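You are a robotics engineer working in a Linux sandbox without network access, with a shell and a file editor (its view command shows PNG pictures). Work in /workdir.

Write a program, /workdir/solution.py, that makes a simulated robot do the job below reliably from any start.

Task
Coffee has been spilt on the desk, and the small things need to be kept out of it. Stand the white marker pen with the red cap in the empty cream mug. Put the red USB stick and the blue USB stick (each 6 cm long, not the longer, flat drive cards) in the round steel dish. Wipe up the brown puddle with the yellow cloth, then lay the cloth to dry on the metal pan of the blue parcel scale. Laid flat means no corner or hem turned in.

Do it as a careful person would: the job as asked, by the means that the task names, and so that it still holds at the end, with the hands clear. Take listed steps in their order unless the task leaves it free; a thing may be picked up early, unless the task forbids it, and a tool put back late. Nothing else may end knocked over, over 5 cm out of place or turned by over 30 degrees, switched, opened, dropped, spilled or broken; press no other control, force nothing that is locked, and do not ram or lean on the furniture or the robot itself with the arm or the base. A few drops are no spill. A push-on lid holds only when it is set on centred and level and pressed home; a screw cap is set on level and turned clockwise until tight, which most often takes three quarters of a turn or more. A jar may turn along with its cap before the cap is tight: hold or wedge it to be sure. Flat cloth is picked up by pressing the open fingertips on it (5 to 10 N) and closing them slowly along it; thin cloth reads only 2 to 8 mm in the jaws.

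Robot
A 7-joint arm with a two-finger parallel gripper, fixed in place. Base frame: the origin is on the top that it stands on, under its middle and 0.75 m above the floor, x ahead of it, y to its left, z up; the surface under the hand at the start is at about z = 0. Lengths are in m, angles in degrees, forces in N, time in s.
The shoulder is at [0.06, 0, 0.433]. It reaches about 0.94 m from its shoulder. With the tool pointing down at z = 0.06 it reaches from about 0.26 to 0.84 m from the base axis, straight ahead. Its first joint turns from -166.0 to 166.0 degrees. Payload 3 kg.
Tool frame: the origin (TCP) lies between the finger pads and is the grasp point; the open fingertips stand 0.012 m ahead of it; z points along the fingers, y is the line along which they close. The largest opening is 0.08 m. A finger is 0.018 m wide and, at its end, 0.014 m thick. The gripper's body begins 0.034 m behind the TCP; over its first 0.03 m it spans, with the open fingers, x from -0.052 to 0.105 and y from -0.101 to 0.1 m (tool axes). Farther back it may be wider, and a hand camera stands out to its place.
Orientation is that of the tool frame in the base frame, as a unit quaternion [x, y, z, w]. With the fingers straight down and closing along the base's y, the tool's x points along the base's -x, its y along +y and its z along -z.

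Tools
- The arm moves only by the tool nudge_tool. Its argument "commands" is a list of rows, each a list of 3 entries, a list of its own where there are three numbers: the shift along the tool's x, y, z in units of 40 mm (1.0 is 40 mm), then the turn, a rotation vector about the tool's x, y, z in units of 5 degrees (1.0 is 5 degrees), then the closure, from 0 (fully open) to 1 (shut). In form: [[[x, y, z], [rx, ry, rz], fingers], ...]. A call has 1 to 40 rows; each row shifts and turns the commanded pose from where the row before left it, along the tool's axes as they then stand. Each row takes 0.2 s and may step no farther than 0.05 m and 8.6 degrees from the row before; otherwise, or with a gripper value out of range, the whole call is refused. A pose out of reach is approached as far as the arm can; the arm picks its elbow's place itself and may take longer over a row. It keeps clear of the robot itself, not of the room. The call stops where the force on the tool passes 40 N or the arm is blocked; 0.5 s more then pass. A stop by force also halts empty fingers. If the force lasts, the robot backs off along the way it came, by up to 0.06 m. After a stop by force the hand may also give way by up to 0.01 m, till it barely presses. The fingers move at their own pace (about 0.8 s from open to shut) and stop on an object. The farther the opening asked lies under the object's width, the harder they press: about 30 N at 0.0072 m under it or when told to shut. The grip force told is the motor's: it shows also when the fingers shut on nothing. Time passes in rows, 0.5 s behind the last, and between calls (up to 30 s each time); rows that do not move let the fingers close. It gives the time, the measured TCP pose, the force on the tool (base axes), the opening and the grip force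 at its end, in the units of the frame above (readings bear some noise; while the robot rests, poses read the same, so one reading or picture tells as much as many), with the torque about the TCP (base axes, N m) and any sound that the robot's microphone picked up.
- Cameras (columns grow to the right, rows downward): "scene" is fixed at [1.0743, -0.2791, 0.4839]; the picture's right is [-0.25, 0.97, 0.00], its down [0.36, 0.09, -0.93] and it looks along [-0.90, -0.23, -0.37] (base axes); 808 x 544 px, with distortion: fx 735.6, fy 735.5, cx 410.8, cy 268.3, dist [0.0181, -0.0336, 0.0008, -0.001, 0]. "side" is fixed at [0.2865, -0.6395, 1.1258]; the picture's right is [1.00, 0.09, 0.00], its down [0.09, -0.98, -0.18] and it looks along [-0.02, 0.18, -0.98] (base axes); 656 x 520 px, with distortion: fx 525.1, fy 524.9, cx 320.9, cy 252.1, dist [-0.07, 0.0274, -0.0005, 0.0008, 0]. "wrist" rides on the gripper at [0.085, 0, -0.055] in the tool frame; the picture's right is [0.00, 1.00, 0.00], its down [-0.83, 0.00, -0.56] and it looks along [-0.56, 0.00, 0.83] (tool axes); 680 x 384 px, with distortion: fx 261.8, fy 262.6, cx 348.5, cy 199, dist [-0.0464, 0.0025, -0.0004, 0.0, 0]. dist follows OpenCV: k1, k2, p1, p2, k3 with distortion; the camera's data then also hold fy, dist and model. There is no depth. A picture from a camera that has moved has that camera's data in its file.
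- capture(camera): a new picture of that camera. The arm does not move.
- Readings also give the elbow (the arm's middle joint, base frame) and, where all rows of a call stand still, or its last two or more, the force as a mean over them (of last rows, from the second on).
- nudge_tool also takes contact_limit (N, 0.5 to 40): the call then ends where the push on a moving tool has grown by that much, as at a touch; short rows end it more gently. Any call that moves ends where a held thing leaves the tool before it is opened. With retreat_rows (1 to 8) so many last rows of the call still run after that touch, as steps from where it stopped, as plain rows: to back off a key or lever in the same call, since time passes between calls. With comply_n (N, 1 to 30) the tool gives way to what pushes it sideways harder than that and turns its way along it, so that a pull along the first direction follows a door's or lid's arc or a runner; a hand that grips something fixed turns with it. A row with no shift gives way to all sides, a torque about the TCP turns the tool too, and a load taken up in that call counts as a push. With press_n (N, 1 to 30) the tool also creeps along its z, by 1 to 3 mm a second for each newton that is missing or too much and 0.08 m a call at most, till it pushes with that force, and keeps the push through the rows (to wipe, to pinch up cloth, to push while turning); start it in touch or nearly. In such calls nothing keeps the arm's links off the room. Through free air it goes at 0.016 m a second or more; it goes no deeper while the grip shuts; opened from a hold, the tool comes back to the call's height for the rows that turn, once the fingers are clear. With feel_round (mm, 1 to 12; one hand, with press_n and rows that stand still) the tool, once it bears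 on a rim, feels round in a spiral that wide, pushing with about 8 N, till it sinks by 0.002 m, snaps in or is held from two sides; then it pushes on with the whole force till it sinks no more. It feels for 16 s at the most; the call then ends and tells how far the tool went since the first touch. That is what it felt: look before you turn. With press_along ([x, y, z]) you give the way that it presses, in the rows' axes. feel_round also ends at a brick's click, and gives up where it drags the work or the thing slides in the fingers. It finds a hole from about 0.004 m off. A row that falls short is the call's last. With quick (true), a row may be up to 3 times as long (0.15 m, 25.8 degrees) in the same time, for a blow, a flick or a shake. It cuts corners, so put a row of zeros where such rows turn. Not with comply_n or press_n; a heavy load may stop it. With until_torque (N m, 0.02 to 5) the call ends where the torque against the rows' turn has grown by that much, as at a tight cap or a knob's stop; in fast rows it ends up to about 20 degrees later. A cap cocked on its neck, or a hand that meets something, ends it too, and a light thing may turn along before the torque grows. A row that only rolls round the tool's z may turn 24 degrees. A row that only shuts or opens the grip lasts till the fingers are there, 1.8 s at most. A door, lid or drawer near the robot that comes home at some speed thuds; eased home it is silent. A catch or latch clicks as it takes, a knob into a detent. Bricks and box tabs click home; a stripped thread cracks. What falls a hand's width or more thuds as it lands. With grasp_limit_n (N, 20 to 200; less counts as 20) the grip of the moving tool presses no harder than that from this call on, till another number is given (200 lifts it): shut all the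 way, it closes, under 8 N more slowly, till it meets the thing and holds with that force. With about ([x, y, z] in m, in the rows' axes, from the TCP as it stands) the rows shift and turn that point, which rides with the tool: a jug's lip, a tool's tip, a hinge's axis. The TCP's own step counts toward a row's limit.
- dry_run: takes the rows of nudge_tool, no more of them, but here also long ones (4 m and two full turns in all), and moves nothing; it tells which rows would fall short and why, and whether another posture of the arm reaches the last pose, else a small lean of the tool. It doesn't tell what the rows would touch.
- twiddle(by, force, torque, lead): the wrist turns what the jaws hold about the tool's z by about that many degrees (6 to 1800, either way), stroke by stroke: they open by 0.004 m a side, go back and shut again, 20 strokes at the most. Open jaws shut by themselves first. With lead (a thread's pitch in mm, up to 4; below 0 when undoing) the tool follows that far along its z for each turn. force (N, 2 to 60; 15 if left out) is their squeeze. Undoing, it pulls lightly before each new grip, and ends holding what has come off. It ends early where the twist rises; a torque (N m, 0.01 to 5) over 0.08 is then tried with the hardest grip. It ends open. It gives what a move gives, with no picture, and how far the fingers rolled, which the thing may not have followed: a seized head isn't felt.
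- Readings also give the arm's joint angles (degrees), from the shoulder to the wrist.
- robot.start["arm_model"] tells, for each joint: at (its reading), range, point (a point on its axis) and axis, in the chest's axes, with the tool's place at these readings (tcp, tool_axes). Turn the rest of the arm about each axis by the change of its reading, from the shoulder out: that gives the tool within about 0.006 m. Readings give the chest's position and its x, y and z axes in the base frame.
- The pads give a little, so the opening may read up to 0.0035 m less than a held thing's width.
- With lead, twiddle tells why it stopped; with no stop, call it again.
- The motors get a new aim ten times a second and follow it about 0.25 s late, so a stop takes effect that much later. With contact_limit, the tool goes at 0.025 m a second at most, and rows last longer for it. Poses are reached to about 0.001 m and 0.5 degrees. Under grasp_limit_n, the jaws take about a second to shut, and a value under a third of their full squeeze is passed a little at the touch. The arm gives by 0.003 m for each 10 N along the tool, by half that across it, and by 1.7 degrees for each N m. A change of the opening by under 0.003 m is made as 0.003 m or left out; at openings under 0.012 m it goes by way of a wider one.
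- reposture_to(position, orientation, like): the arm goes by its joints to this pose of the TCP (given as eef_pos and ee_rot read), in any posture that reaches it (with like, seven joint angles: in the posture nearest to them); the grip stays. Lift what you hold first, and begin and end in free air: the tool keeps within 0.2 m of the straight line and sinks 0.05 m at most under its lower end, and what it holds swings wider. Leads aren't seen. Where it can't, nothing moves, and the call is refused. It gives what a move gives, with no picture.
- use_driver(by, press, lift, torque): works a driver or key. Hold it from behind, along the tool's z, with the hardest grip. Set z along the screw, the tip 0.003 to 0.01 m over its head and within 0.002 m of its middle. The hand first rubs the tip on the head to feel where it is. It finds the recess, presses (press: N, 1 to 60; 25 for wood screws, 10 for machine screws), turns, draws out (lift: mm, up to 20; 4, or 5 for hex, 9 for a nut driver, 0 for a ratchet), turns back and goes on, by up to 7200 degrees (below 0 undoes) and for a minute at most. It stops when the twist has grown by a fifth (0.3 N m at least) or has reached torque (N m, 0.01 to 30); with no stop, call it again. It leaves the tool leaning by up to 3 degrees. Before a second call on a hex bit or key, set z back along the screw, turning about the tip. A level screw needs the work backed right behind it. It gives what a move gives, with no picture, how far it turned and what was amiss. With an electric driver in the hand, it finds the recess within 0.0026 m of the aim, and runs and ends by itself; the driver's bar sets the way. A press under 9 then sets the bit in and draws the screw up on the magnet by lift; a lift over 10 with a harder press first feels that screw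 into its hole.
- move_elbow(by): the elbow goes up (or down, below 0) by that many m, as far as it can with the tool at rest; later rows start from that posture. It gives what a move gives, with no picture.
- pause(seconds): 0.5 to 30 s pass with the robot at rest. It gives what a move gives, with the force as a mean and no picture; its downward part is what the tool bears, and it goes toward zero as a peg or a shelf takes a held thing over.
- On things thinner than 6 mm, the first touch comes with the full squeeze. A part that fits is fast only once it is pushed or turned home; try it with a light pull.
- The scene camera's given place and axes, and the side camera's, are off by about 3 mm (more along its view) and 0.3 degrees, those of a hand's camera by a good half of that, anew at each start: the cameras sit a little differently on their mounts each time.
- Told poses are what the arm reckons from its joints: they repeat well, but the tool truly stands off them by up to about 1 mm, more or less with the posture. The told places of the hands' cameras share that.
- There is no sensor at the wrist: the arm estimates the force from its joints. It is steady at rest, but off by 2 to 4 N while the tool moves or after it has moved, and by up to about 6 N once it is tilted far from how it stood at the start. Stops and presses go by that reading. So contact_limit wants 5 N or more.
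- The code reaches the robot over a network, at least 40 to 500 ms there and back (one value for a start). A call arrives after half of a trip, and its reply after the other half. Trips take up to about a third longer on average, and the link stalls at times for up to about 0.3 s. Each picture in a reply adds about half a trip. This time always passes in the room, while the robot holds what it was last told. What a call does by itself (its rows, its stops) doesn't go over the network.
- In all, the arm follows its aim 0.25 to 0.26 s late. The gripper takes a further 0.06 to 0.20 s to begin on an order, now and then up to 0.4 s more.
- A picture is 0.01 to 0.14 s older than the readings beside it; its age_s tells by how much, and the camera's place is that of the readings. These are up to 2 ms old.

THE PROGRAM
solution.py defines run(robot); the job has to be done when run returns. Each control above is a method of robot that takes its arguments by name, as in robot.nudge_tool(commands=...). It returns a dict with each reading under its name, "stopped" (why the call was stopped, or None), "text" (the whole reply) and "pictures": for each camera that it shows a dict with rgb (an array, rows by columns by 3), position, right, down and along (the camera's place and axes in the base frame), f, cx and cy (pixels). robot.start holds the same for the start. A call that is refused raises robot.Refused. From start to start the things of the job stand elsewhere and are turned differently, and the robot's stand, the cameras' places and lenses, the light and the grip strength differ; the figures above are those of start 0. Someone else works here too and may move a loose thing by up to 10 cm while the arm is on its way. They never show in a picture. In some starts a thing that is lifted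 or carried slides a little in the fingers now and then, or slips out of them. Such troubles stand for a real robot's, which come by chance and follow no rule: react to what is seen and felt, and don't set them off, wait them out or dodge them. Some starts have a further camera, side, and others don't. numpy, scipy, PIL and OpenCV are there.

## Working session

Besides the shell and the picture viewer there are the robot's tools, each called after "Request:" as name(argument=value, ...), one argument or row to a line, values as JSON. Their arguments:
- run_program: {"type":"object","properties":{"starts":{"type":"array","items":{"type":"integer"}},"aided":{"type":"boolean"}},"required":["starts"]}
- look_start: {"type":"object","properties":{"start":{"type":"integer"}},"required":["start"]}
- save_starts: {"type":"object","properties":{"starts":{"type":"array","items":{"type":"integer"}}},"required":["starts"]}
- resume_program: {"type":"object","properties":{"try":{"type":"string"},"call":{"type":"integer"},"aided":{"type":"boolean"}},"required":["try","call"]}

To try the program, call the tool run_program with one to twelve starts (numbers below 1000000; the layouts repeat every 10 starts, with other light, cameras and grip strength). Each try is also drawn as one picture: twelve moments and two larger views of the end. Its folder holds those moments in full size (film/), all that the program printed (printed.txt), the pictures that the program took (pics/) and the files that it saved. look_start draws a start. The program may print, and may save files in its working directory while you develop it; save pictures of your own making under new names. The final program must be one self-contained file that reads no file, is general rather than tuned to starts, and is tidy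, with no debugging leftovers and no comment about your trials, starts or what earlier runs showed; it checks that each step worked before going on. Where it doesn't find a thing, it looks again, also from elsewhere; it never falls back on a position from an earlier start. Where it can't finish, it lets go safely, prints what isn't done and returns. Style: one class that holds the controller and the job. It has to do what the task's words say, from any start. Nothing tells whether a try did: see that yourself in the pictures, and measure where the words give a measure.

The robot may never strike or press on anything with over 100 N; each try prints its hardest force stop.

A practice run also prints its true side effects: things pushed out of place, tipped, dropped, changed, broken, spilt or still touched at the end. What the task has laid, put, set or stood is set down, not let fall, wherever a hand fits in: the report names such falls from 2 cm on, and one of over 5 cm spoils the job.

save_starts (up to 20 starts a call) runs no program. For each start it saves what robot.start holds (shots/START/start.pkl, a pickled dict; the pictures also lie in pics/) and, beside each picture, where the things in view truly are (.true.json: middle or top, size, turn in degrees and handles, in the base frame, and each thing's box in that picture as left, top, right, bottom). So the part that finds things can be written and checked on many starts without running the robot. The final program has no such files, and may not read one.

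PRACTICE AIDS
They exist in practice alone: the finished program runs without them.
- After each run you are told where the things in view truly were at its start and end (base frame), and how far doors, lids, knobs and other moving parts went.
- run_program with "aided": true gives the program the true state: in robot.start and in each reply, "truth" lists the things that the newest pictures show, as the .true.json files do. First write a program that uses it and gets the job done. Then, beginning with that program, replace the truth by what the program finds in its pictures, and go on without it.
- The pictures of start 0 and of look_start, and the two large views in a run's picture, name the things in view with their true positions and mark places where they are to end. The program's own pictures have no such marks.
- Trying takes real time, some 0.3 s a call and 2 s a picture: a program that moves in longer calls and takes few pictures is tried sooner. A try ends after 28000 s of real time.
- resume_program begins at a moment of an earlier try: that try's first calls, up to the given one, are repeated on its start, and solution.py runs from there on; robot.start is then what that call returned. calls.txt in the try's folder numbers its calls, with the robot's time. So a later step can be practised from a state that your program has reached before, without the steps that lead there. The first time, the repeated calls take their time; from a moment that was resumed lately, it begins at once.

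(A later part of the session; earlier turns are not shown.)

```bash
cd /workdir && ls && wc -l src/* && cat build.sh ed.py lg.sh rd.py cl.py
```

```text
build.sh
cl.py
data.py
ed.py
exp
geo.py
lg.sh
mont.py
pics
rd.py
runs
sheet.py
shots
solution.py
src
src_v1
start0
t1.py
t2.py
t_kin.py
ts.py
tv.py
v
   61 src/a_head.py
  485 src/b_vision.py
  154 src/c_arm.py
  878 src/d_job.py
   69 src/z_debug.py
 1647 total
#!/bin/sh
# build.sh [debug [extra.py]]
cd /workdir; cat src/a_head.py src/b_vision.py src/c_arm.py src/d_job.py > solution.py
[ -n "$1" ] && cat src/z_debug.py >> solution.py
[ -n "$2" ] && cat $2 >> solution.py
python3 -c "import solution"
A,V,C,J='src/a_head.py','src/b_vision.py','src/c_arm.py','src/d_job.py'
def sub(f,a,b):
    s=open(f).read(); assert s.count(a)==1,(f,a,s.count(a)); open(f,'w').write(s.replace(a,b))
def cut(f,a,b,new):
    s=open(f).read(); assert s.count(a)==1,(a,s.count(a)); i=s.index(a); j=s.index(b,i) if b else len(s); open(f,'w').write(s[:i]+new+s[j:])
#!/bin/sh
# lg.sh run_start [from_call to_call]  : compact log
f=$(ls -d runs/$1)/log.txt
if [ -z "$2" ]; then awk '/^    #/{n=$1} /^(>>|!!|  back)/{print n, $0}' $f | cut -c1-${W:-170}
else awk -v a=$2 -v b=$3 '/^    #/{n=substr($1,2)+0} n>=a&&n<=b' $f | sed "s/^ *//; s/{'contact_limit': 6.0}/CL/; s/stopped in row \([0-9]*\): the force on the tool changed.*/TOUCH/; s/, /,/g" | cut -c1-${W:-170}; fi
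import glob,pickle,numpy as np,cv2,sys
from geo import loadpic
from scipy.spatial.transform import Rotation as Rot
def caps(run):
    "captures of a debug run, with file, pose and truth"
    d=glob.glob(f'runs/{run}')[0]
    C=pickle.load(open(d+'/caps.pkl','rb'))
    F=sorted([f for f in glob.glob(d+'/pics/*.png') if int(f.split('/')[-1].split('_')[0])>0],key=lambda f:int(f.split('/')[-1].split('_')[0]))
    for c,f in zip(C,F):
        c['file']=f; c['pose']=(np.array(c['eef_pos']),Rot.from_quat(c['ee_rot']).as_matrix())
    return C[:len(F)]
def dev(C,ks):
    import solution as S
    w=[c for c in C if c['cam']=='wrist'][0]; p0=loadpic(w['file']); g=S.grey_gains(p0['rgb']); out=[]
    for k in ks:
        c=C[k]; p=loadpic(c['file'])
        for x in ('position','right','down','along'): p[x]=np.array(p[x])
        p['image']=S.balanced(p['rgb'],g if c['cam']=='wrist' else S.grey_gains(p['rgb'])) if hasattr(S,'balanced') else p['rgb']*g
        p['clear']=~S.finger_mask(p,*c['pose'],c['finger_gap']) if c['cam']=='wrist' else np.ones(p['rgb'].shape[:2],bool)
        p['pose']=c['pose']; p['truth']=c['truth']; p['gap']=c['finger_gap']; out.append(p)
    return out
def show(ims,cols,name='v/a.png'):
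    ims=[np.clip(i,0,255).astype(np.uint8) for i in ims]; h=max(i.shape[0] for i in ims); w=max(i.shape[1] for i in ims)
    ims=[np.pad(i,((0,h-i.shape[0]),(0,w-i.shape[1]),(0,0))) for i in ims]
    while len(ims)%cols: ims.append(ims[0]*0)
    cv2.imwrite(name,np.vstack([np.hstack(ims[i:i+cols]) for i in range(0,len(ims),cols)])[:,:,::-1])
if __name__=='__main__':
    # rd.py cols scale run:call,call,a-b ...   (by call number)
    ims=[]
    for a in sys.argv[3:]:
        run,ns=a.split(':'); C=caps(run)
        for r in ns.split(','):
            lo,hi=map(int,(r.split('-')*2)[:2])
            for c in C:
                if lo<=c['n']<=hi:
                    im=loadpic(c['file'])['rgb']; s=float(sys.argv[2])*384/im.shape[0]; im=cv2.resize(im,None,fx=s,fy=s,interpolation=cv2.INTER_AREA)
                    cv2.putText(im,f"{run}#{c['n']}",(3,12),0,0.45,(0,255,0)); ims.append(im)
    show(ims,int(sys.argv[1]))
import sys,re,glob
for run in sys.argv[1:]:
  for d in sorted(glob.glob('runs/'+run)):
    out=[];t=None
    for l in open(d+'/log.txt'):
        m=re.match(r'\s+#(\d+)',l)
        if m: n=m.group(1)
        if 'TRUE yellow' in l: t=eval(l.split()[-1])
        if 'measure cloth {' in l: out.append('#%s %.2f/%.2f'%(n,float(re.search(r'spread=([\d.]+)',l).group(1)),t[-1]))
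        if l.startswith('>> slide'): out.append('S')
        if l.startswith('>> pinch'): out.append('P')
        if l.startswith('>> lay'): out.append('\n   LAY')
        if 'stains_at' in l: out.append('stain'+str(re.findall(r'area=([\d.e-]+)',l)))
    print(d,' '.join(out))
```

```bash
cd /workdir && cat src/a_head.py src/b_vision.py
```

```text
"""Clear a marker and two USB sticks off a desk, wipe up a puddle and lay the cloth on a scale.

Things are found with the hand's camera, in pictures redrawn as seen from straight above at the
height of the feature that is sought. Grasps are chosen for their clearance from what the camera
has seen, and every step is checked by sight or by feel before the next one begins.
Lengths are in m and angles in degrees, in the robot's base frame unless said otherwise.
"""
import re
from itertools import combinations, product
from types import SimpleNamespace as Record

import cv2
import numpy as np
from scipy import ndimage
from scipy.signal import fftconvolve
from scipy.spatial import cKDTree
from scipy.spatial.transform import Rotation

UP = np.array([0.0, 0.0, 1.0])

# The things of the job.
MARKER_LENGTH, MARKER_RADIUS = 0.135, 0.009
MARKER_CAP_AT, MARKER_PLUG_AT = 0.044, -0.064    # middles of its two red parts, from its middle
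MARKER_CAP, MARKER_PLUG = 0.0475, 0.0065         # their lengths
STICK_BODY, STICK_HEIGHT = (0.045, 0.018), 0.009
STICK_REACH = 0.036                              # from the middle of its body to the end of its plug
MUG_RADIUS, MUG_RIM, MUG_FLOOR = 0.039, 0.095, 0.007
DISH_RADIUS, DISH_RIM, DISH_FLOOR = 0.073, 0.042, 0.014
PAN_SIZE, PAN_TOP = (0.160, 0.166), 0.032         # towards the scale's panel, and across
PANEL_DEPTH, PANEL_TOP = 0.047, 0.022
CLOTH_SIDE, CLOTH_THICK = 0.157, 0.004

# The robot.
FULL_GAP = 0.08
FINGERTIP = 0.012                                 # how far the fingertips stand ahead of the TCP
STAND = Record(front=0.15, back=-0.25, side=0.215, top=0.10)


# ---------------------------------------------------------------------------------- geometry

def unit(angle):
    """The level unit vector with this heading."""
    return np.array([np.cos(np.radians(angle)), np.sin(np.radians(angle)), 0.0])


def heading(vector):
    return float(np.degrees(np.arctan2(vector[1], vector[0])))


def wrap(angle, period=360.0):
    return (angle + period / 2) % period - period / 2


def at_height(point, z):
    return np.array([point[0], point[1], z], float)


def apart(a, b):
    """The level distance between two points."""
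    return float(np.hypot(a[0] - b[0], a[1] - b[1]))


# ---------------------------------------------------------------------------------- pictures

def project(picture, points):
    """Pixel columns and rows of points; far outside the picture for those out of view."""
    rays = np.asarray(points, float) - picture["position"]
    depth = rays @ picture["along"]
    ahead = depth > 1e-3
    depth = np.where(ahead, depth, 1.0)
    x, y = rays @ picture["right"] / depth, rays @ picture["down"] / depth
    k1, k2, p1, p2, k3 = picture.get("dist", (0.0,) * 5)
    r2 = x * x + y * y
    gain = 1 + r2 * (k1 + r2 * (k2 + r2 * k3))
    u = picture["f"] * (x * gain + 2 * p1 * x * y + p2 * (r2 + 2 * x * x))
    v = picture.get("fy", picture["f"]) * (y * gain + p1 * (r2 + 2 * y * y) + 2 * p2 * x * y)
    pixels = np.stack([u + picture["cx"], v + picture["cy"]], axis=-1)
    return np.where((ahead & (r2 < 4.0))[..., None], pixels, -1e4)


def finger_mask(picture, position, rotation, gap):
    """The pixels of a hand picture that the fingers hide."""
    mask = np.zeros(picture["rgb"].shape[:2], np.uint8)
    sections = [(0.015, -0.002, 0.017, 0.012), (-0.008, -0.002, 0.018, 0.012),
                (-0.022, 0.004, 0.033, 0.014), (-0.04, 0.004, 0.036, 0.016)]
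    for side in (-1, 1):
        for pair in zip(sections, sections[1:]):
            corners = [(x, side * (gap / 2 + y), z) for z, inner, outer, half in pair
                       for x in (-half, half) for y in (inner, outer)]
            pixels = project(picture, position + np.array(corners) @ rotation.T)
            pixels = pixels[pixels[:, 0] > -1e3].astype(np.int32)
            if len(pixels) > 2:
                cv2.fillConvexPoly(mask, cv2.convexHull(pixels), 1)
    return mask > 0


def grey_gains(rgb):
    """Channel gains that turn the desk, the commonest nearly grey surface, truly grey."""
    pixels = cv2.blur(rgb.astype(np.float32), (7, 7))[::6, ::6].reshape(-1, 3)
    high, low = pixels.max(axis=1), pixels.min(axis=1)
    grey = pixels[(low > 20) & (high < 200) & (low > 0.72 * high)]
    if len(grey) < 100:
        return np.ones(3, np.float32)
    return np.median(grey.mean(axis=1, keepdims=True) / grey, axis=0).astype(np.float32)


def balanced(rgb, gains):
    """A white-balanced image; highlights are left alone, as their channels are clipped."""
    share = np.clip((250 - rgb.max(axis=2, keepdims=True).astype(np.float32)) / 50, 0, 1)
    return rgb * (1 + share * (gains - 1))


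def square(centre, half, cell):
    """A square grid on the desk: columns run along x, rows along y."""
    return Record(origin=np.asarray(centre[:2], float) - half, cell=cell,
                  size=int(round(2 * half / cell)) + 1)


def grid_point(grid, column, row, z):
    return at_height(grid.origin + grid.cell * np.array([column, row]), z)


def sample(image, grid, points):
    """The values of a grid's image at points."""
    cells = np.rint((np.asarray(points)[..., :2] - grid.origin) / grid.cell).astype(int)
    cells = np.clip(cells, 0, grid.size - 1)
    return image[cells[..., 1], cells[..., 0]]


def top_view(picture, grid, z):
    """The picture redrawn on the level plane at height z, and the cells that it shows."""
    steps = np.arange(grid.size) * grid.cell
    x, y = np.meshgrid(grid.origin[0] + steps, grid.origin[1] + steps)
    pixels = project(picture, np.stack([x, y, np.full_like(x, z)], axis=-1)).astype(np.float32)
    image = cv2.remap(picture["image"], pixels, None, cv2.INTER_LINEAR,
                      borderMode=cv2.BORDER_REPLICATE)
    shown = cv2.remap(picture["clear"].astype(np.uint8), pixels, None, cv2.INTER_NEAREST)
    return image, shown > 0


def shrink(mask, cells):
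    return cv2.erode(mask.astype(np.uint8), disc(cells)) > 0


def grow(mask, cells):
    return cv2.dilate(mask.astype(np.uint8), disc(cells)) > 0


def disc(cells):
    return cv2.getStructuringElement(cv2.MORPH_ELLIPSE, (2 * cells + 1, 2 * cells + 1))


# ---------------------------------------------------------------------------------- colours

def warmth(image):
    """Red level, saturation and hue (0 red, 1 yellow) of the warm colours in an image."""
    red, green, blue = cv2.split(cv2.GaussianBlur(image, (0, 0), 1.0))
    return red, (red - blue) / (red + 6), (green - blue) / np.maximum(red - blue, 1)


def is_red(image):
    level, saturation, hue = warmth(image)
    return ((level > 18) & (saturation > np.interp(level, (60, 200), (0.4, 0.22)))
            & (hue < np.interp(level, (40, 90), (0.27, 0.23))))


def is_blue(image):
    red, green, blue = cv2.split(cv2.GaussianBlur(image, (0, 0), 1.0))
    return (blue - red > 0.3 * (blue + 6)) & (blue - green > 0.52 * (blue - red))


def is_slate(image):
    red, _, blue = cv2.split(cv2.GaussianBlur(image, (0, 0), 1.0))
    return blue - red > 0.07 * (blue + 6)


def is_yellow(image):
    """The cloth, whether deep in shade, stained or washed out by the light."""
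    level, saturation, hue = warmth(image)
    least = np.interp(level, (30, 60, 170, 210, 250), (0.62, 0.66, 0.55, 0.38, 0.3))
    deep = (level > 25) & (saturation > least) & (hue > np.interp(level, (170, 230), (0.56, 0.76)))
    return deep | ((saturation > np.interp(level, (100, 250), (0.5, 0.11))) & (hue > 0.92))


def is_lemon(image):
    """The clean cloth, as against things of a more orange yellow."""
    return is_yellow(image) & (warmth(image)[2] > 0.78)


def is_brown(image):
    level, saturation, hue = warmth(image)
    return (level < 110) & (saturation > 0.33) & (hue > 0.1) & (hue < 0.52)


def is_beige(image):
    """Cream and beige: the mug, the floor and the walls."""
    _, saturation, hue = warmth(image)
    return (saturation > 0.14) & (hue > 0.4) & (hue < 1.1) & ~is_yellow(image)


def colour_share(pictures, colour, grid, z):
    """For each cell, the share of the pictures showing it that show it in this colour."""
    votes, count = np.zeros((2, grid.size, grid.size), np.float32)
    for picture in pictures:
        image, shown = top_view(picture, grid, z)
        votes += colour(image) & shown
        count += shown
    return votes / np.maximum(count, 1), count


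def blobs(mask, shown, grid, z, least_area):
    """The connected patches of a mask, each with its place, size and direction."""
    labels, _ = ndimage.label(mask & shown)
    inside = shrink(np.pad(shown[1:-1, 1:-1], 1), 2)
    found = []
    for number, box in enumerate(ndimage.find_objects(labels), 1):
        patch = ndimage.binary_fill_holes(labels[box] == number)
        area = patch.sum() * grid.cell ** 2
        if area < max(least_area, 3 * grid.cell ** 2):
            continue
        rows, columns = np.nonzero(patch)
        points = grid.origin + grid.cell * np.c_[columns + box[1].start, rows + box[0].start]
        spread, axes = np.linalg.eigh(np.cov(points.T))
        width, length = np.sqrt(12 * np.maximum(spread, 0))
        found.append(Record(centre=at_height(points.mean(axis=0), z), yaw=heading(axes[:, 1]),
                            length=length, width=width, area=area, points=points,
                            whole=bool(inside[box][patch].all())))
    return found


def colour_blobs(picture, colour, grid, z, least_area):
    image, shown = top_view(picture, grid, z)
    return blobs(colour(image), shown, grid, z, least_area)


# ---------------------------------------------------------------------------------- outlines

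def edge_field(pictures, grid, z):
    """The edges that the pictures agree on at height z, as doubled-angle complex numbers."""
    total = np.zeros((grid.size, grid.size), np.complex64)
    count = np.zeros(total.shape, np.float32)
    for picture in pictures:
        image, shown = top_view(picture, grid, z)
        shown = shrink(shown, 2)
        level = cv2.GaussianBlur(np.log(image + 12), (0, 0), 0.0012 / grid.cell)
        along_y, along_x = np.gradient(level, 1000 * grid.cell, axis=(0, 1))
        doubled = ((along_x + 1j * along_y) ** 2).mean(axis=2)
        total += shown * doubled / (np.abs(doubled) + 0.02 ** 2)
        count += shown
    return total / np.maximum(count, min(2, len(pictures)))


def outline_fit(field, weight, normal):
    """How well an outline, given by its weights and normals, fits at each cell: 1 at best."""
    kernel = weight * np.exp(-2j * normal) / weight.sum()
    return fftconvolve(field, kernel[::-1, ::-1], mode="same").real


def offsets(reach, cell):
    steps = np.arange(-int(reach / cell) - 3, int(reach / cell) + 4) * cell
    return np.meshgrid(steps, steps)


def ring_fit(field, cell, radii):
    x, y = offsets(max(radii) + 0.003, cell)
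    weight = sum(np.exp(-0.5 * ((np.hypot(x, y) - r) / (0.7 * cell)) ** 2) for r in radii)
    return outline_fit(field, weight, np.arctan2(y, x))


def rectangle_fit(field, cell, size, yaw):
    x, y = offsets(np.hypot(*size) / 2, cell)
    cos, sin, _ = unit(yaw)
    ends, sides = abs(cos * x + sin * y) - size[0] / 2, abs(cos * y - sin * x) - size[1] / 2
    weight = np.exp(-0.5 * (np.maximum(ends, sides) / (0.8 * cell)) ** 2)
    return outline_fit(field, weight, np.radians(yaw + 90 * (sides > ends)))


def peak(score, grid, z):
    row, column = np.unravel_index(np.argmax(score), score.shape)
    return Record(centre=grid_point(grid, column, row, z), score=float(score[row, column]))


def local_mean(image, radius, cell):
    kernel = disc(int(radius / cell)).astype(np.float32)
    return cv2.filter2D(image, -1, kernel / kernel.sum())


# ---------------------------------------------------------------------------------- things

def find_mug(pictures, grid):
    """The mug: a rim of the right size at the right height, and cream inside."""
    rim = ring_fit(edge_field(pictures, grid, MUG_RIM - 0.001), grid.cell,
                   (MUG_RADIUS, MUG_RADIUS - 0.0045))
    cream = local_mean(colour_share(pictures, is_beige, grid, MUG_RIM)[0], 0.033, grid.cell)
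    mug = peak(rim * np.clip(cream / 0.45, 0, 1), grid, MUG_RIM)
    return mug if mug.score > 0.4 else None


def find_dish(pictures, grid):
    """The dish: a rim of the right size at the right height."""
    rim = ring_fit(edge_field(pictures, grid, DISH_RIM - 0.001), grid.cell,
                   (DISH_RADIUS, DISH_RADIUS - 0.004))
    dish = peak(rim, grid, DISH_RIM)
    return dish if dish.score > 0.3 else None


def find_pan(pictures, grid):
    """The scale's pan; yaw points from its middle to the blue panel."""
    field = edge_field(pictures, grid, PAN_TOP - 0.001)

    def best(yaws, size):
        fits = [(peak(rectangle_fit(field, grid.cell, size, yaw), grid, PAN_TOP), yaw)
                for yaw in yaws]
        return max(fits, key=lambda fit: fit[0].score)

    pan, yaw = best(np.arange(0, 90, 2.5), (np.mean(PAN_SIZE),) * 2)
    slate, _ = colour_share(pictures, is_slate, grid, PANEL_TOP)
    low_edges = edge_field(pictures, grid, PANEL_TOP)

    def panel_fit(side):
        strip = np.array([[pan.centre + out * unit(side) + across * unit(side + 90)
                           for across in np.arange(-0.075, 0.076, 0.003)]
                          for out in PAN_SIZE[0] / 2 + np.arange(0.01, PANEL_DEPTH + 0.004, 0.002)])
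        lines = (sample(low_edges, grid, strip) * np.exp(-2j * np.radians(side))).real
        return sample(slate, grid, strip[6:]).mean() + lines[6:].mean()

    yaw = max(yaw + 90.0 * np.arange(4), key=panel_fit)
    pan, pan_yaw = best(yaw + np.arange(-2, 2.1, 0.5), PAN_SIZE)
    pan.yaw = wrap(pan_yaw)
    return pan if pan.score > 0.4 else None


def find_markers(picture, grid, z=MARKER_RADIUS):
    """Lying markers: a red cap, a pale barrel and a red plug in line; yaw points to the cap."""
    image, shown = top_view(picture, grid, z)
    reds = blobs(is_red(image), shown, grid, z, 25e-6)
    found = []
    for cap in reds:
        if not (0.03 < cap.length < 0.07 and 0.012 < cap.width < 0.036):
            continue
        for plug in reds:
            miss = abs(apart(cap.centre, plug.centre) - (MARKER_CAP_AT - MARKER_PLUG_AT))
            yaw = heading(cap.centre - plug.centre)
            if plug.area > 0.6 * cap.area or miss > 0.011 or abs(wrap(yaw - cap.yaw, 180)) > 25:
                continue
            barrel = plug.centre + np.linspace(0.012, 0.075, 22)[:, None] * unit(yaw)
            pale = np.percentile(sample(image, grid, barrel)[:, 1], 25)
            if pale < min(45, 1.7 * np.median(sample(image, grid, cap.points)[:, 1])):
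                continue
            middle = (cap.centre + plug.centre - (MARKER_CAP_AT + MARKER_PLUG_AT) * unit(yaw)) / 2
            found.append(Record(centre=middle, yaw=yaw, whole=cap.whole and plug.whole,
                                misfit=miss + abs(cap.width - 0.02) + 0.3 / pale))
    return sorted(found, key=lambda marker: marker.misfit)


def marker_in_hand(picture, pose, grip):
    """How the marker now sits in the fingers, judged by where its red ends show.

    A grip holds the marker's free tip and its axis in the tool's frame, and the lengths of the
    red parts at its free and its held end.
    """
    red = is_red(picture["image"])
    back = np.arange(0.001, MARKER_LENGTH - 0.008, 0.0005)[:, None]
    expected = ((back < grip.reds[0]) | (back > MARKER_LENGTH - grip.reds[1]))[:, 0]
    lens = pose[1].T @ (picture["position"] - pose[0])
    across = np.array([0.0, 1.0, 0.0])
    fits = []
    for turn, slide in product(np.arange(-80, 81, 2), np.arange(-0.012, 0.025, 0.0015)):
        pivot = Rotation.from_rotvec(np.radians(turn) * across)
        axis, tip = pivot.apply([grip.axis, grip.tip + slide * grip.axis])
        facing = np.cross(axis, across)
        line = tip - back * axis + MARKER_RADIUS * np.sign(facing @ lens) * facing
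        points = line + np.multiply.outer((-0.004, 0, 0.004), across)[:, None]
        pixels = np.rint(project(picture, pose[0] + points @ pose[1].T)).astype(int)
        inside = np.clip(pixels, 0, np.array(red.shape[::-1]) - 1)
        shown = (inside == pixels).all(axis=(0, 2))
        wrong = red[inside[..., 1], inside[..., 0]].all(axis=0) != expected
        misfit = (wrong & shown).sum() + 0.1 * (~shown).sum() + abs(turn) / 15 + 100 * abs(slide)
        fits.append(Record(tip=tip, axis=axis, reds=grip.reds, misfit=misfit))
    return min(fits, key=lambda fit: fit.misfit)


def mug_in_view(picture, centre):
    """Whether a picture from close beside the mug shows its wall where that should be."""
    beside = unit(heading(centre - picture["position"]) + 90)
    points = [at_height(centre, z) + out * beside
              for z in (0.03, 0.045, 0.06) for out in (-0.024, -0.018, 0.018, 0.024)]
    cream = is_beige(picture["image"]) | is_yellow(picture["image"])
    pixels = project(picture, points).astype(np.float32)[None]
    seen = cv2.remap((picture["clear"] & ~cream).astype(np.uint8), pixels, None, cv2.INTER_NEAREST)
    return seen.mean() < 0.45


def find_sticks(picture, colour, grid, z=STICK_HEIGHT / 2):
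    """Patches of a colour that have the size of a USB stick's body, the best fitting first."""
    found = []
    for blob in colour_blobs(picture, colour, grid, z, 300e-6):
        ray = blob.centre - picture["position"]
        smear = 0.7 * STICK_HEIGHT * ray / abs(ray[2])
        long = blob.length - np.hypot(STICK_BODY[0], smear @ unit(blob.yaw))
        wide = blob.width - STICK_BODY[1] - abs(smear @ unit(blob.yaw + 90))
        blob.misfit = abs(long) + abs(wide)
        if -0.011 < long < 0.013 and -0.011 < wide < 0.008:
            found.append(blob)
    return sorted(found, key=lambda stick: stick.misfit)


def agree(sightings):
    """Merge sightings of the same thing; those seen most often come first."""
    groups = []
    for sighting in sorted(sightings, key=lambda s: s.misfit):
        for group in groups:
            if apart(group[0].centre, sighting.centre) < 0.015:
                group.append(sighting)
                break
        else:
            groups.append([sighting])
    return [group[0] for group in sorted(groups, key=len, reverse=True)]


def find_cloth(pictures, grid, z=CLOTH_THICK, colour=is_yellow):
    """The yellow patch that is most like the cloth, with its hems.

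    spread is near 1 if it lies flat, and less if a corner or a hem is turned in.
    """
    share, count = colour_share(pictures, colour, grid, z)
    cells = max(1, round(0.003 / grid.cell))
    mask = grow(shrink(shrink(grow(share >= 0.5, cells), cells), cells), cells)
    patches = [patch for patch in blobs(mask, count > 0, grid, z, 0.15 * CLOTH_SIDE ** 2)
               if patch.area < 1.5 * CLOTH_SIDE ** 2]
    for patch in patches:
        patch.misfit = abs(patch.length - CLOTH_SIDE) + abs(patch.width - CLOTH_SIDE)
    if not patches:
        return None
    cloth = min(patches, key=lambda patch: patch.misfit)
    hull = cv2.convexHull(cloth.points.astype(np.float32))
    cloth.outline = cv2.approxPolyDP(hull, 0.001, True)[:, 0]
    if len(cloth.outline) < 4:
        return None
    corners = max(map(np.array, combinations(cloth.outline, 4)), key=cv2.contourArea)
    cloth.hems = []
    for one, other in zip(corners, np.roll(corners, -1, axis=0)):
        middle, outward = at_height((one + other) / 2, z), heading(other - one) + 90
        outward += 180 * (unit(outward) @ (middle - cloth.centre) < 0)
        cloth.hems.append(Record(middle=middle, outward=outward, length=apart(one, other)))
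    spans = [hem.length for hem in cloth.hems]
    spans += [apart(*corners[first::2]) / np.sqrt(2) for first in (0, 1)]
    cloth.spread = min(min(spans) / CLOTH_SIDE, cloth.area / CLOTH_SIDE ** 2)
    return cloth


def depth_inside(cloth, point):
    """How far inside the cloth's outline a point lies."""
    return cv2.pointPolygonTest(cloth.outline, (float(point[0]), float(point[1])), True)


def find_stains(pictures, grid, least_area):
    """Brown patches on the desk, the largest first."""
    share, count = colour_share(pictures, is_brown, grid, 0.0)
    mask = grow(shrink(share >= 0.5, 1), 1)
    stains = blobs(mask, count >= min(2, len(pictures)), grid, 0.0, least_area)
    return sorted(stains, key=lambda stain: -stain.area)


# ---------------------------------------------------------------------------------- the room

def raised_points(pictures):
    """Points on things that stand above the desk, by stereo from pictures taken side by side."""
    first = pictures[0]
    eye = np.asarray(first["position"], float)
    cell = eye[2] / 170
    grid = square(eye + 1.3 * eye[2] * np.asarray(first["along"]), 300 * cell, cell)

    def detail(picture):
        image, shown = top_view(picture, grid, 0.0)
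        level = np.log(image + 12)
        fine = cv2.GaussianBlur(level, (0, 0), 0.8) - cv2.GaussianBlur(level, (0, 0), 3.0)
        return fine * shrink(shown, 4)[..., None]

    def power(a, b):
        return cv2.blur(cv2.transform(a * b, np.full((1, 3), 1 / 3)), (7, 7))

    reference, *others = [detail(picture) for picture in pictures]
    own = power(reference, reference)
    heights = eye[2] * (1 - 1 / np.arange(0.94, eye[2] / max(eye[2] - 0.15, 0.4 * eye[2]), 0.025))
    match = np.ones((len(heights), grid.size, grid.size), np.float32)
    for picture, other in zip(pictures[1:], others):
        lens = np.asarray(picture["position"], float)
        for layer, z in zip(match, heights):
            near, far = 1 - z / eye[2], lens[2] / (lens[2] - z)
            corner = lens[:2] + far * (eye[:2] + near * (grid.origin - eye[:2]) - lens[:2])
            warp = np.c_[near * far * np.eye(2), (corner - grid.origin) / cell]
            moved = cv2.warpAffine(other, warp, own.shape,
                                   flags=cv2.INTER_LINEAR | cv2.WARP_INVERSE_MAP)
            np.minimum(layer, 2 * power(reference, moved) / (own + power(moved, moved) + 2e-4),
                       out=layer)
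    level, best = match.argmax(axis=0), match.max(axis=0)
    rows, columns = np.nonzero((best > 0.72) & (own > 0.04 ** 2) & (heights[level] > 0.014)
                               & ((reference ** 2).mean(axis=2) > 0.6 * own))
    level = level[rows, columns]
    elsewhere = abs(np.arange(len(heights))[:, None] - level) > 4
    sure = best[rows, columns] > 0.2 + np.where(elsewhere, match[:, rows, columns], 0).max(axis=0)
    z = heights[level][:, None]
    places = eye[:2] + (grid.origin + cell * np.c_[columns, rows] - eye[:2]) * (1 - z / eye[2])
    points = np.c_[places, z][sure]
    if not len(points):
        return points
    return points[cKDTree(points).query_ball_point(points, 0.009, return_length=True) >= 12]


def desk_edges(pictures, grid):
    """The edges of the desk that are in view, each as an outward normal and an offset along it."""
    beige, count = colour_share(pictures, is_beige, grid, 0.0)
    beyond = grow(shrink(beige > 0.6, 5), 5)
    desk = grow(shrink((beige <= 0.6) & (count > 0), 3), 3)
    border = grid.origin + grid.cell * np.argwhere(grow(beyond, 1) & grow(desk, 1))[:, ::-1]
    top = grid.origin + grid.cell * np.argwhere(desk & (count > 1))[:, ::-1]
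    if not len(border) or not len(top):
        return []

    def edge(angle):
        normal = unit(angle)[:2]
        facing = border[sample(beyond, grid, border + 0.012 * normal)] @ normal
        facing = np.sort(facing[facing > np.percentile(top[::20] @ normal, 85)])
        if not len(facing):
            return Record(length=0.0)
        votes = np.searchsorted(facing, facing + 0.005) - np.searchsorted(facing, facing - 0.005)
        return Record(normal=unit(angle), offset=facing[votes.argmax()],
                      length=votes.max() * grid.cell / 2)

    longest = max(np.arange(0, 360, 0.5), key=lambda angle: edge(angle).length)
    return [side for side in map(edge, longest + 90.0 * np.arange(4)) if side.length > 0.08]


def common_patch(pictures, colour, centre, radius, heights):
    """Where, near a centre, all the pictures agree best on a patch of a colour."""
    grid = square(centre, radius, 0.001)
    best = None
    for z in heights:
        share, count = colour_share(pictures, colour, grid, z)
        agreed = (share > 0.99) & (disc(grid.size // 2) > 0)
        for patch in blobs(agreed, count > 1, grid, z, 40e-6):
            if best is None or patch.area > best.area:
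                best = patch
    return best
```

```bash
cd /workdir && cat src/c_arm.py src/z_debug.py
```

```text
# ---------------------------------------------------------------------------------- the arm
# A pose is a pair: the TCP's position, and a matrix whose columns are the tool's axes.

def hand(yaw, pitch=0.0):
    """Fingers down with the camera looking towards yaw; pitch swings them to the camera's side."""
    return Rotation.from_euler("ZY", [yaw, 180 + pitch], degrees=True).as_matrix()


def shifted(pose, by):
    return pose[0] + by, pose[1]


def alike(a, b, distance, angle):
    """Whether two poses are within a distance and an angle of each other."""
    return (np.linalg.norm(a[0] - b[0]) < distance
            and (a[1] * b[1]).sum() > 1 + 2 * np.cos(np.radians(angle)))


def grasp_plan(point, lift, yaw, pitch, gap):
    """A grasp with the pads about a point, and the fingertips just over a surface at height lift."""
    rotation = hand(yaw, pitch)
    cos, sin, _ = unit(abs(pitch))
    z = lift + 0.0015 + FINGERTIP * cos + 0.009 * sin
    grasp = (point - rotation[:, 2] * (z - point[2]) / cos, rotation)
    near = shifted(grasp, 0.045 * UP)
    above = shifted(near, -0.03 * rotation[:, 2])
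    return Record(grasp=grasp, near=near, above=above, gap=gap, pitch=pitch,
                  poses=[above, grasp, above], tight=[(grasp, hand_balls(gap))])


def drape(end, side):
    """Poses that take the cloth from hanging free to lying stretched out behind the pose end."""
    trail = unit(heading(side * end[1][:, 1]))
    return [shifted(end, back * trail + up * UP) for back, up in
            ((0.165, 0.15), (0.145, 0.106), (0.073, 0.066), (0.005, 0.044), (0, 0.03), (0, 0.006))]


def arm_model(readings):
    model = readings["arm_model"]
    axes, chest = np.array(model["axis"]), np.array(readings["chest position"])
    return Record(at=np.array(model["at"]), limits=np.array(model["range"]), chest=chest,
                  points=np.array(model["point"]), axes=axes, tcp=np.array(model["tcp"]),
                  tool=np.array(model["tool_axes"]).T, shoulder=chest + model["point"][0],
                  crosses=[np.cross(np.eye(3), axis / np.linalg.norm(axis)) for axis in axes])


def bearing(arm, point):
    return heading(point - arm.shoulder)


def posture(arm, joints):
    """The tool's pose and each joint's point and axis at these joint angles."""
    turn, shift, points, axes = np.eye(3), arm.chest, [], []
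    for point, axis, cross, angle in zip(arm.points, arm.axes, arm.crosses,
                                         np.radians(joints - arm.at)):
        points.append(turn @ point + shift)
        axes.append(turn @ axis)
        turn = turn + turn @ (np.sin(angle) * cross + (1 - np.cos(angle)) * cross @ cross)
        shift = points[-1] - turn @ point
    return Record(joints=joints, pose=(turn @ arm.tcp + shift, turn @ arm.tool),
                  points=np.array(points), axes=np.array(axes))


def follow(arm, state, pose):
    """The posture that reaches a nearby pose with the least motion, or None."""
    for _ in range(14):
        twist = pose[1] @ state.pose[1].T
        error = np.r_[pose[0] - state.pose[0], 0.1 * (twist - twist.T)[[2, 0, 1], [1, 2, 0]]]
        if np.linalg.norm(error) < 0.002:
            return state
        jacobian = np.c_[np.cross(state.axes, state.pose[0] - state.points), 0.2 * state.axes].T
        ease = np.clip(abs(arm.limits - state.joints[:, None]).min(axis=1) / 15, 0.15, 1)
        step = ease * (jacobian.T @ np.linalg.solve(ease * jacobian @ jacobian.T + 2e-4 * np.eye(6),
                                                    error))
        step = np.degrees(step) / max(1.0, abs(step).max() / 0.4)
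        state = posture(arm, np.clip(state.joints + step, *arm.limits.T))
    return None


def between(arm, start, goal, stride, turn):
    """Poses from start (left out) to goal, turning the way round that the wrist allows."""
    def split(pose):
        axis = np.cross(-UP, pose[1][:, 2])
        tilt = axis * np.arccos(np.clip(-pose[1][2, 2], -1, 1)) / max(np.linalg.norm(axis), 1e-9)
        yaw = heading(-Rotation.from_rotvec(-tilt).apply(pose[1][:, 0]))
        middle = bearing(arm, pose[0]) - arm.limits[-1].mean()
        return np.r_[pose[0], tilt, np.radians(middle + wrap(yaw - middle))]

    a, b = split(start), split(goal)
    if abs(b[6] - a[6]) > np.radians(335):
        b[6] -= np.sign(b[6] - a[6]) * 2 * np.pi
    swing = np.degrees(np.linalg.norm(b[3:6] - a[3:6]) + abs(b[6] - a[6]))
    count = int(np.ceil(max(np.linalg.norm(b[:3] - a[:3]) / stride, swing / turn, 1)))
    steps = np.linspace(a, b, count + 1)[1:]
    turns = Rotation.from_rotvec(steps[:, 3:6]) * Rotation.from_rotvec(steps[:, 6:] * UP)
    return list(zip(steps[:, :3], turns.as_matrix() @ hand(0)))


def along(arm, poses, stride, turn):
    return [pose for start, goal in zip(poses, poses[1:])
            for pose in between(arm, start, goal, stride, turn)]


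def hand_balls(gap):
    """Balls (x, y, z in the tool's frame, and radius) that stand for the hand and its camera."""
    balls = [(0, side * (gap / 2 + out), z, radius) for side in (-1, 1)
             for out, z, radius in ((0.007, 0.004, 0.009), (0.016, -0.018, 0.013))]
    balls += [(0, y, -0.054, 0.021) for y in np.linspace(-0.084, 0.084, 9)]
    balls += [(0, y, -0.082, 0.029) for y in np.linspace(-0.075, 0.075, 7)]
    balls += [(-0.036, 0, -0.052, 0.02), (-0.036, 0, -0.075, 0.02),
              (0.093, 0, -0.062, 0.026), (0.055, 0, -0.085, 0.016),
              (0, 0.08, -0.12, 0.026), (-0.052, -0.052, -0.14, 0.032),
              (0, 0, -0.13, 0.052), (0, 0, -0.19, 0.058), (0, 0, -0.24, 0.058)]
    return np.array(balls)


def arm_balls(state):
    """Balls that stand for the wrist, the forearm and the elbow."""
    elbow, wrist = state.points[3], state.points[5]
    knee = wrist - state.axes[4] * ((wrist - elbow) @ state.axes[4])
    balls = [np.r_[wrist + share * (knee - wrist), 0.065] for share in (0, 0.25, 0.5, 0.75)]
    balls += [np.r_[wrist + 0.075 * state.axes[5], 0.055], np.r_[elbow, 0.1]]
    return np.array(balls)


def marker_balls(grip):
    return np.array([np.r_[grip.tip - back * grip.axis, MARKER_RADIUS]
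                     for back in np.linspace(MARKER_RADIUS, MARKER_LENGTH - MARKER_RADIUS, 9)])


def placed(balls, pose):
    return np.c_[pose[0] + balls[:, :3] @ pose[1].T, balls[:, 3]]


def ring(centre, radius, z):
    return np.array([at_height(centre, z) + radius * unit(angle)
                     for angle in np.arange(0, 360, np.degrees(0.005 / radius))])


def slab(centre, yaw, ahead, across, z):
    """Points that fill a level rectangle, given by its extents along and across a heading."""
    return np.array([at_height(centre, z) + a * unit(yaw) + b * unit(yaw + 90)
                     for a in np.linspace(*ahead, int(np.ptp(ahead) / 0.008) + 2)
                     for b in np.linspace(*across, int(np.ptp(across) / 0.008) + 2)])


def columns_under(points):
    """The given points, thinned out, and all that lies between them and the desk."""
    points = points[np.argsort(-points[:, 2])]
    tops = points[np.unique(np.rint(points[:, :2] / 0.005), axis=0, return_index=True)[1]]
    layers = np.vstack([tops - drop * UP for drop in np.arange(0, tops[:, 2].max(), 0.01)])
    return layers[layers[:, 2] > 0]



# ---- development hooks (not part of the final file)
import time as _time, traceback as _tb, pickle as _pk
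_LOG = []; _ST = {}
def _log(*a):
    _LOG.append(' '.join(str(x) for x in a)); open('log.txt', 'w').write('\n'.join(_LOG) + '\n')
def _f(v):
    if isinstance(v, tuple) and len(v) == 2 and getattr(v[1], 'shape', 0) == (3, 3):
        return '<%s y%d t%d>' % (_f(v[0]), heading(v[1][:, 1]) - 90, np.degrees(np.arcsin(np.clip(v[1][2, 0], -1, 1))))
    if isinstance(v, np.ndarray): return str((v * 1000).round().astype(int).tolist()).replace(' ', '') if v.size <= 3 else '..'
    if isinstance(v, (float, np.floating)): return '%.4g' % v
    if isinstance(v, Record): return '{' + ' '.join(k + '=' + _f(x) for k, x in vars(v).items() if k not in ('poses', 'tight', 'points', 'load', 'near', 'above', 'away', 'over', 'path', 'outline', 'hems', 'corners', 'width', 'reds', 'trail', 'peek')) + '}'
    if isinstance(v, dict): return 'pic'
    if isinstance(v, (list, tuple)): return '[' + ','.join(_f(x) for x in v) + ']' if len(v) < 5 else '[%d]' % len(v)
    return getattr(v, '__name__', str(v))
class _Spy:
    def __init__(s, r): s.r = r; s.start = r.start; s.Refused = r.Refused; s.n = 0; s.seen = {}; s.last = r.start; s.caps = []; s.truth(r.start)
    def truth(s, rep):
        k = 0
        for t in rep.get('truth') or []:
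            n = t['name']
            if 'centre' not in t or n not in ('marker pen', 'usb stick', 'yellow microfibre cloth', 'mug', 'steel parts dish', 'parcel scale'): continue
            if n == 'usb stick': k += 1; n += str(k)
            d = str([t.get(x) for x in ('centre', 'yaw', 'tilt', 'own_corners', 'top_z', 'lies_open') if x in t]).replace(' ', '')
            if s.seen.get(n) != d: s.seen[n] = d; _log('        TRUE', n, d)
    def __getattr__(s, name):
        def call(**k):
            rep = getattr(s.r, name)(**k); s.n += 1
            if 'eef_pos' in rep:
                s.last = rep
                _log('    #%d' % s.n, 't', rep['time'], len(k.get('commands', [])), {a: b for a, b in k.items() if a != 'commands'} or '', _f((np.array(rep['eef_pos']), Rotation.from_quat(rep['ee_rot']).as_matrix())), 'F', rep['ft_force'], 'gap', rep['finger_gap'], rep['gripper_force'], 'q', str([round(j) for j in rep['joint angles']]).replace(' ', ''), (rep['stopped'] or '')[:70], [l for l in rep['text'].split('\n') if 'sound' in l or 'heard' in l] or '')
            elif name == 'dry_run':
                if 'short' in rep['text']: _log('    #%d dry' % s.n, rep['text'][:160])
            else:
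                _log('    #%d cap%d' % (s.n, len(s.caps)), k['camera']); s.truth(rep)
                s.caps.append(dict(cam=k['camera'], n=s.n, truth=rep.get('truth'), **{x: s.last.get(x) for x in ('eef_pos', 'ee_rot', 'finger_gap')})); _pk.dump(s.caps, open('caps.pkl', 'wb'))
            return rep
        return call
def _wrap(name):
    f = getattr(DeskTidier, name)
    def g(self, *a, **k):
        t = _time.process_time()
        if name in _STEPS: _log('>>', name, *[_f(x) for x in a])
        if name == 'choose' and getattr(a[0], '__name__', '') in ('marker_grasps', 'marker_stands', 'stick_grasps', 'stick_rests', 'slides', 'drapes'):
            _ST[self.robot.n] = _pk.dumps({x: (v if x != 'readings' else {y: z for y, z in v.items() if y != 'pictures'}) for x, v in vars(self).items() if x not in ('robot', 'mount', 'overview', 'obstacles', 'raised')} | {'obs': self.obstacles.data.astype(np.float16), 'fn': a[0].__name__, 'args': {x: v for x, v in a[0].gi_frame.f_locals.items() if x != 'self'}})
        try: r = f(self, *a, **k)
        except Exception as e:
            _log('!!', name, repr(e)[:150]); raise
        if name not in _STEPS: _log('  =', name, *[x for x in a if isinstance(x, str)], _f(r), 'cpu%.1f' % (_time.process_time() - t))
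        if name == 'survey': _log('  back', self.back, 'edges', _f(self.edges), 'walls', len(self.walls), {k: _f(v) for k, v in self.things.items()})
        return r
    setattr(DeskTidier, name, g)
_STEPS = [n for n in ('survey', 'stand_marker', 'stow_stick', 'wipe_puddle', 'lay_cloth', 'let_go', 'pinch_cloth', 'locate', 'pick', 'slide_cloth', 'drape_on_pan', 'bring_marker', 'spread_cloth') if hasattr(DeskTidier, n)]
for _n in _STEPS + ['choose', 'measure', 'guesses', 'still_there', 'lower', 'marker_in_mug', 'stick_in_dish', 'find_puddle', 'held_marker', 'recheck', 'stains_at', 'centre_cloth']:
    if hasattr(DeskTidier, _n): _wrap(_n)
_mih = marker_in_hand
def marker_in_hand(*a):
    r = _mih(*a); _log('  = in_hand', _f(r)); return r
_miv = mug_in_view
def mug_in_view(*a):
    r = _miv(*a); _log('  = mug_in_view', r); return r
def run(robot):
    job = DeskTidier(_Spy(robot))
    try: _main(job)
    except Exception: _log(_tb.format_exc()); print(_tb.format_exc()[-400:])
    _pk.dump(_ST, open('states.pkl', 'wb'))
    np.save('raised.npy', job.raised.astype(np.float32))
def _main(job): job.run()
```

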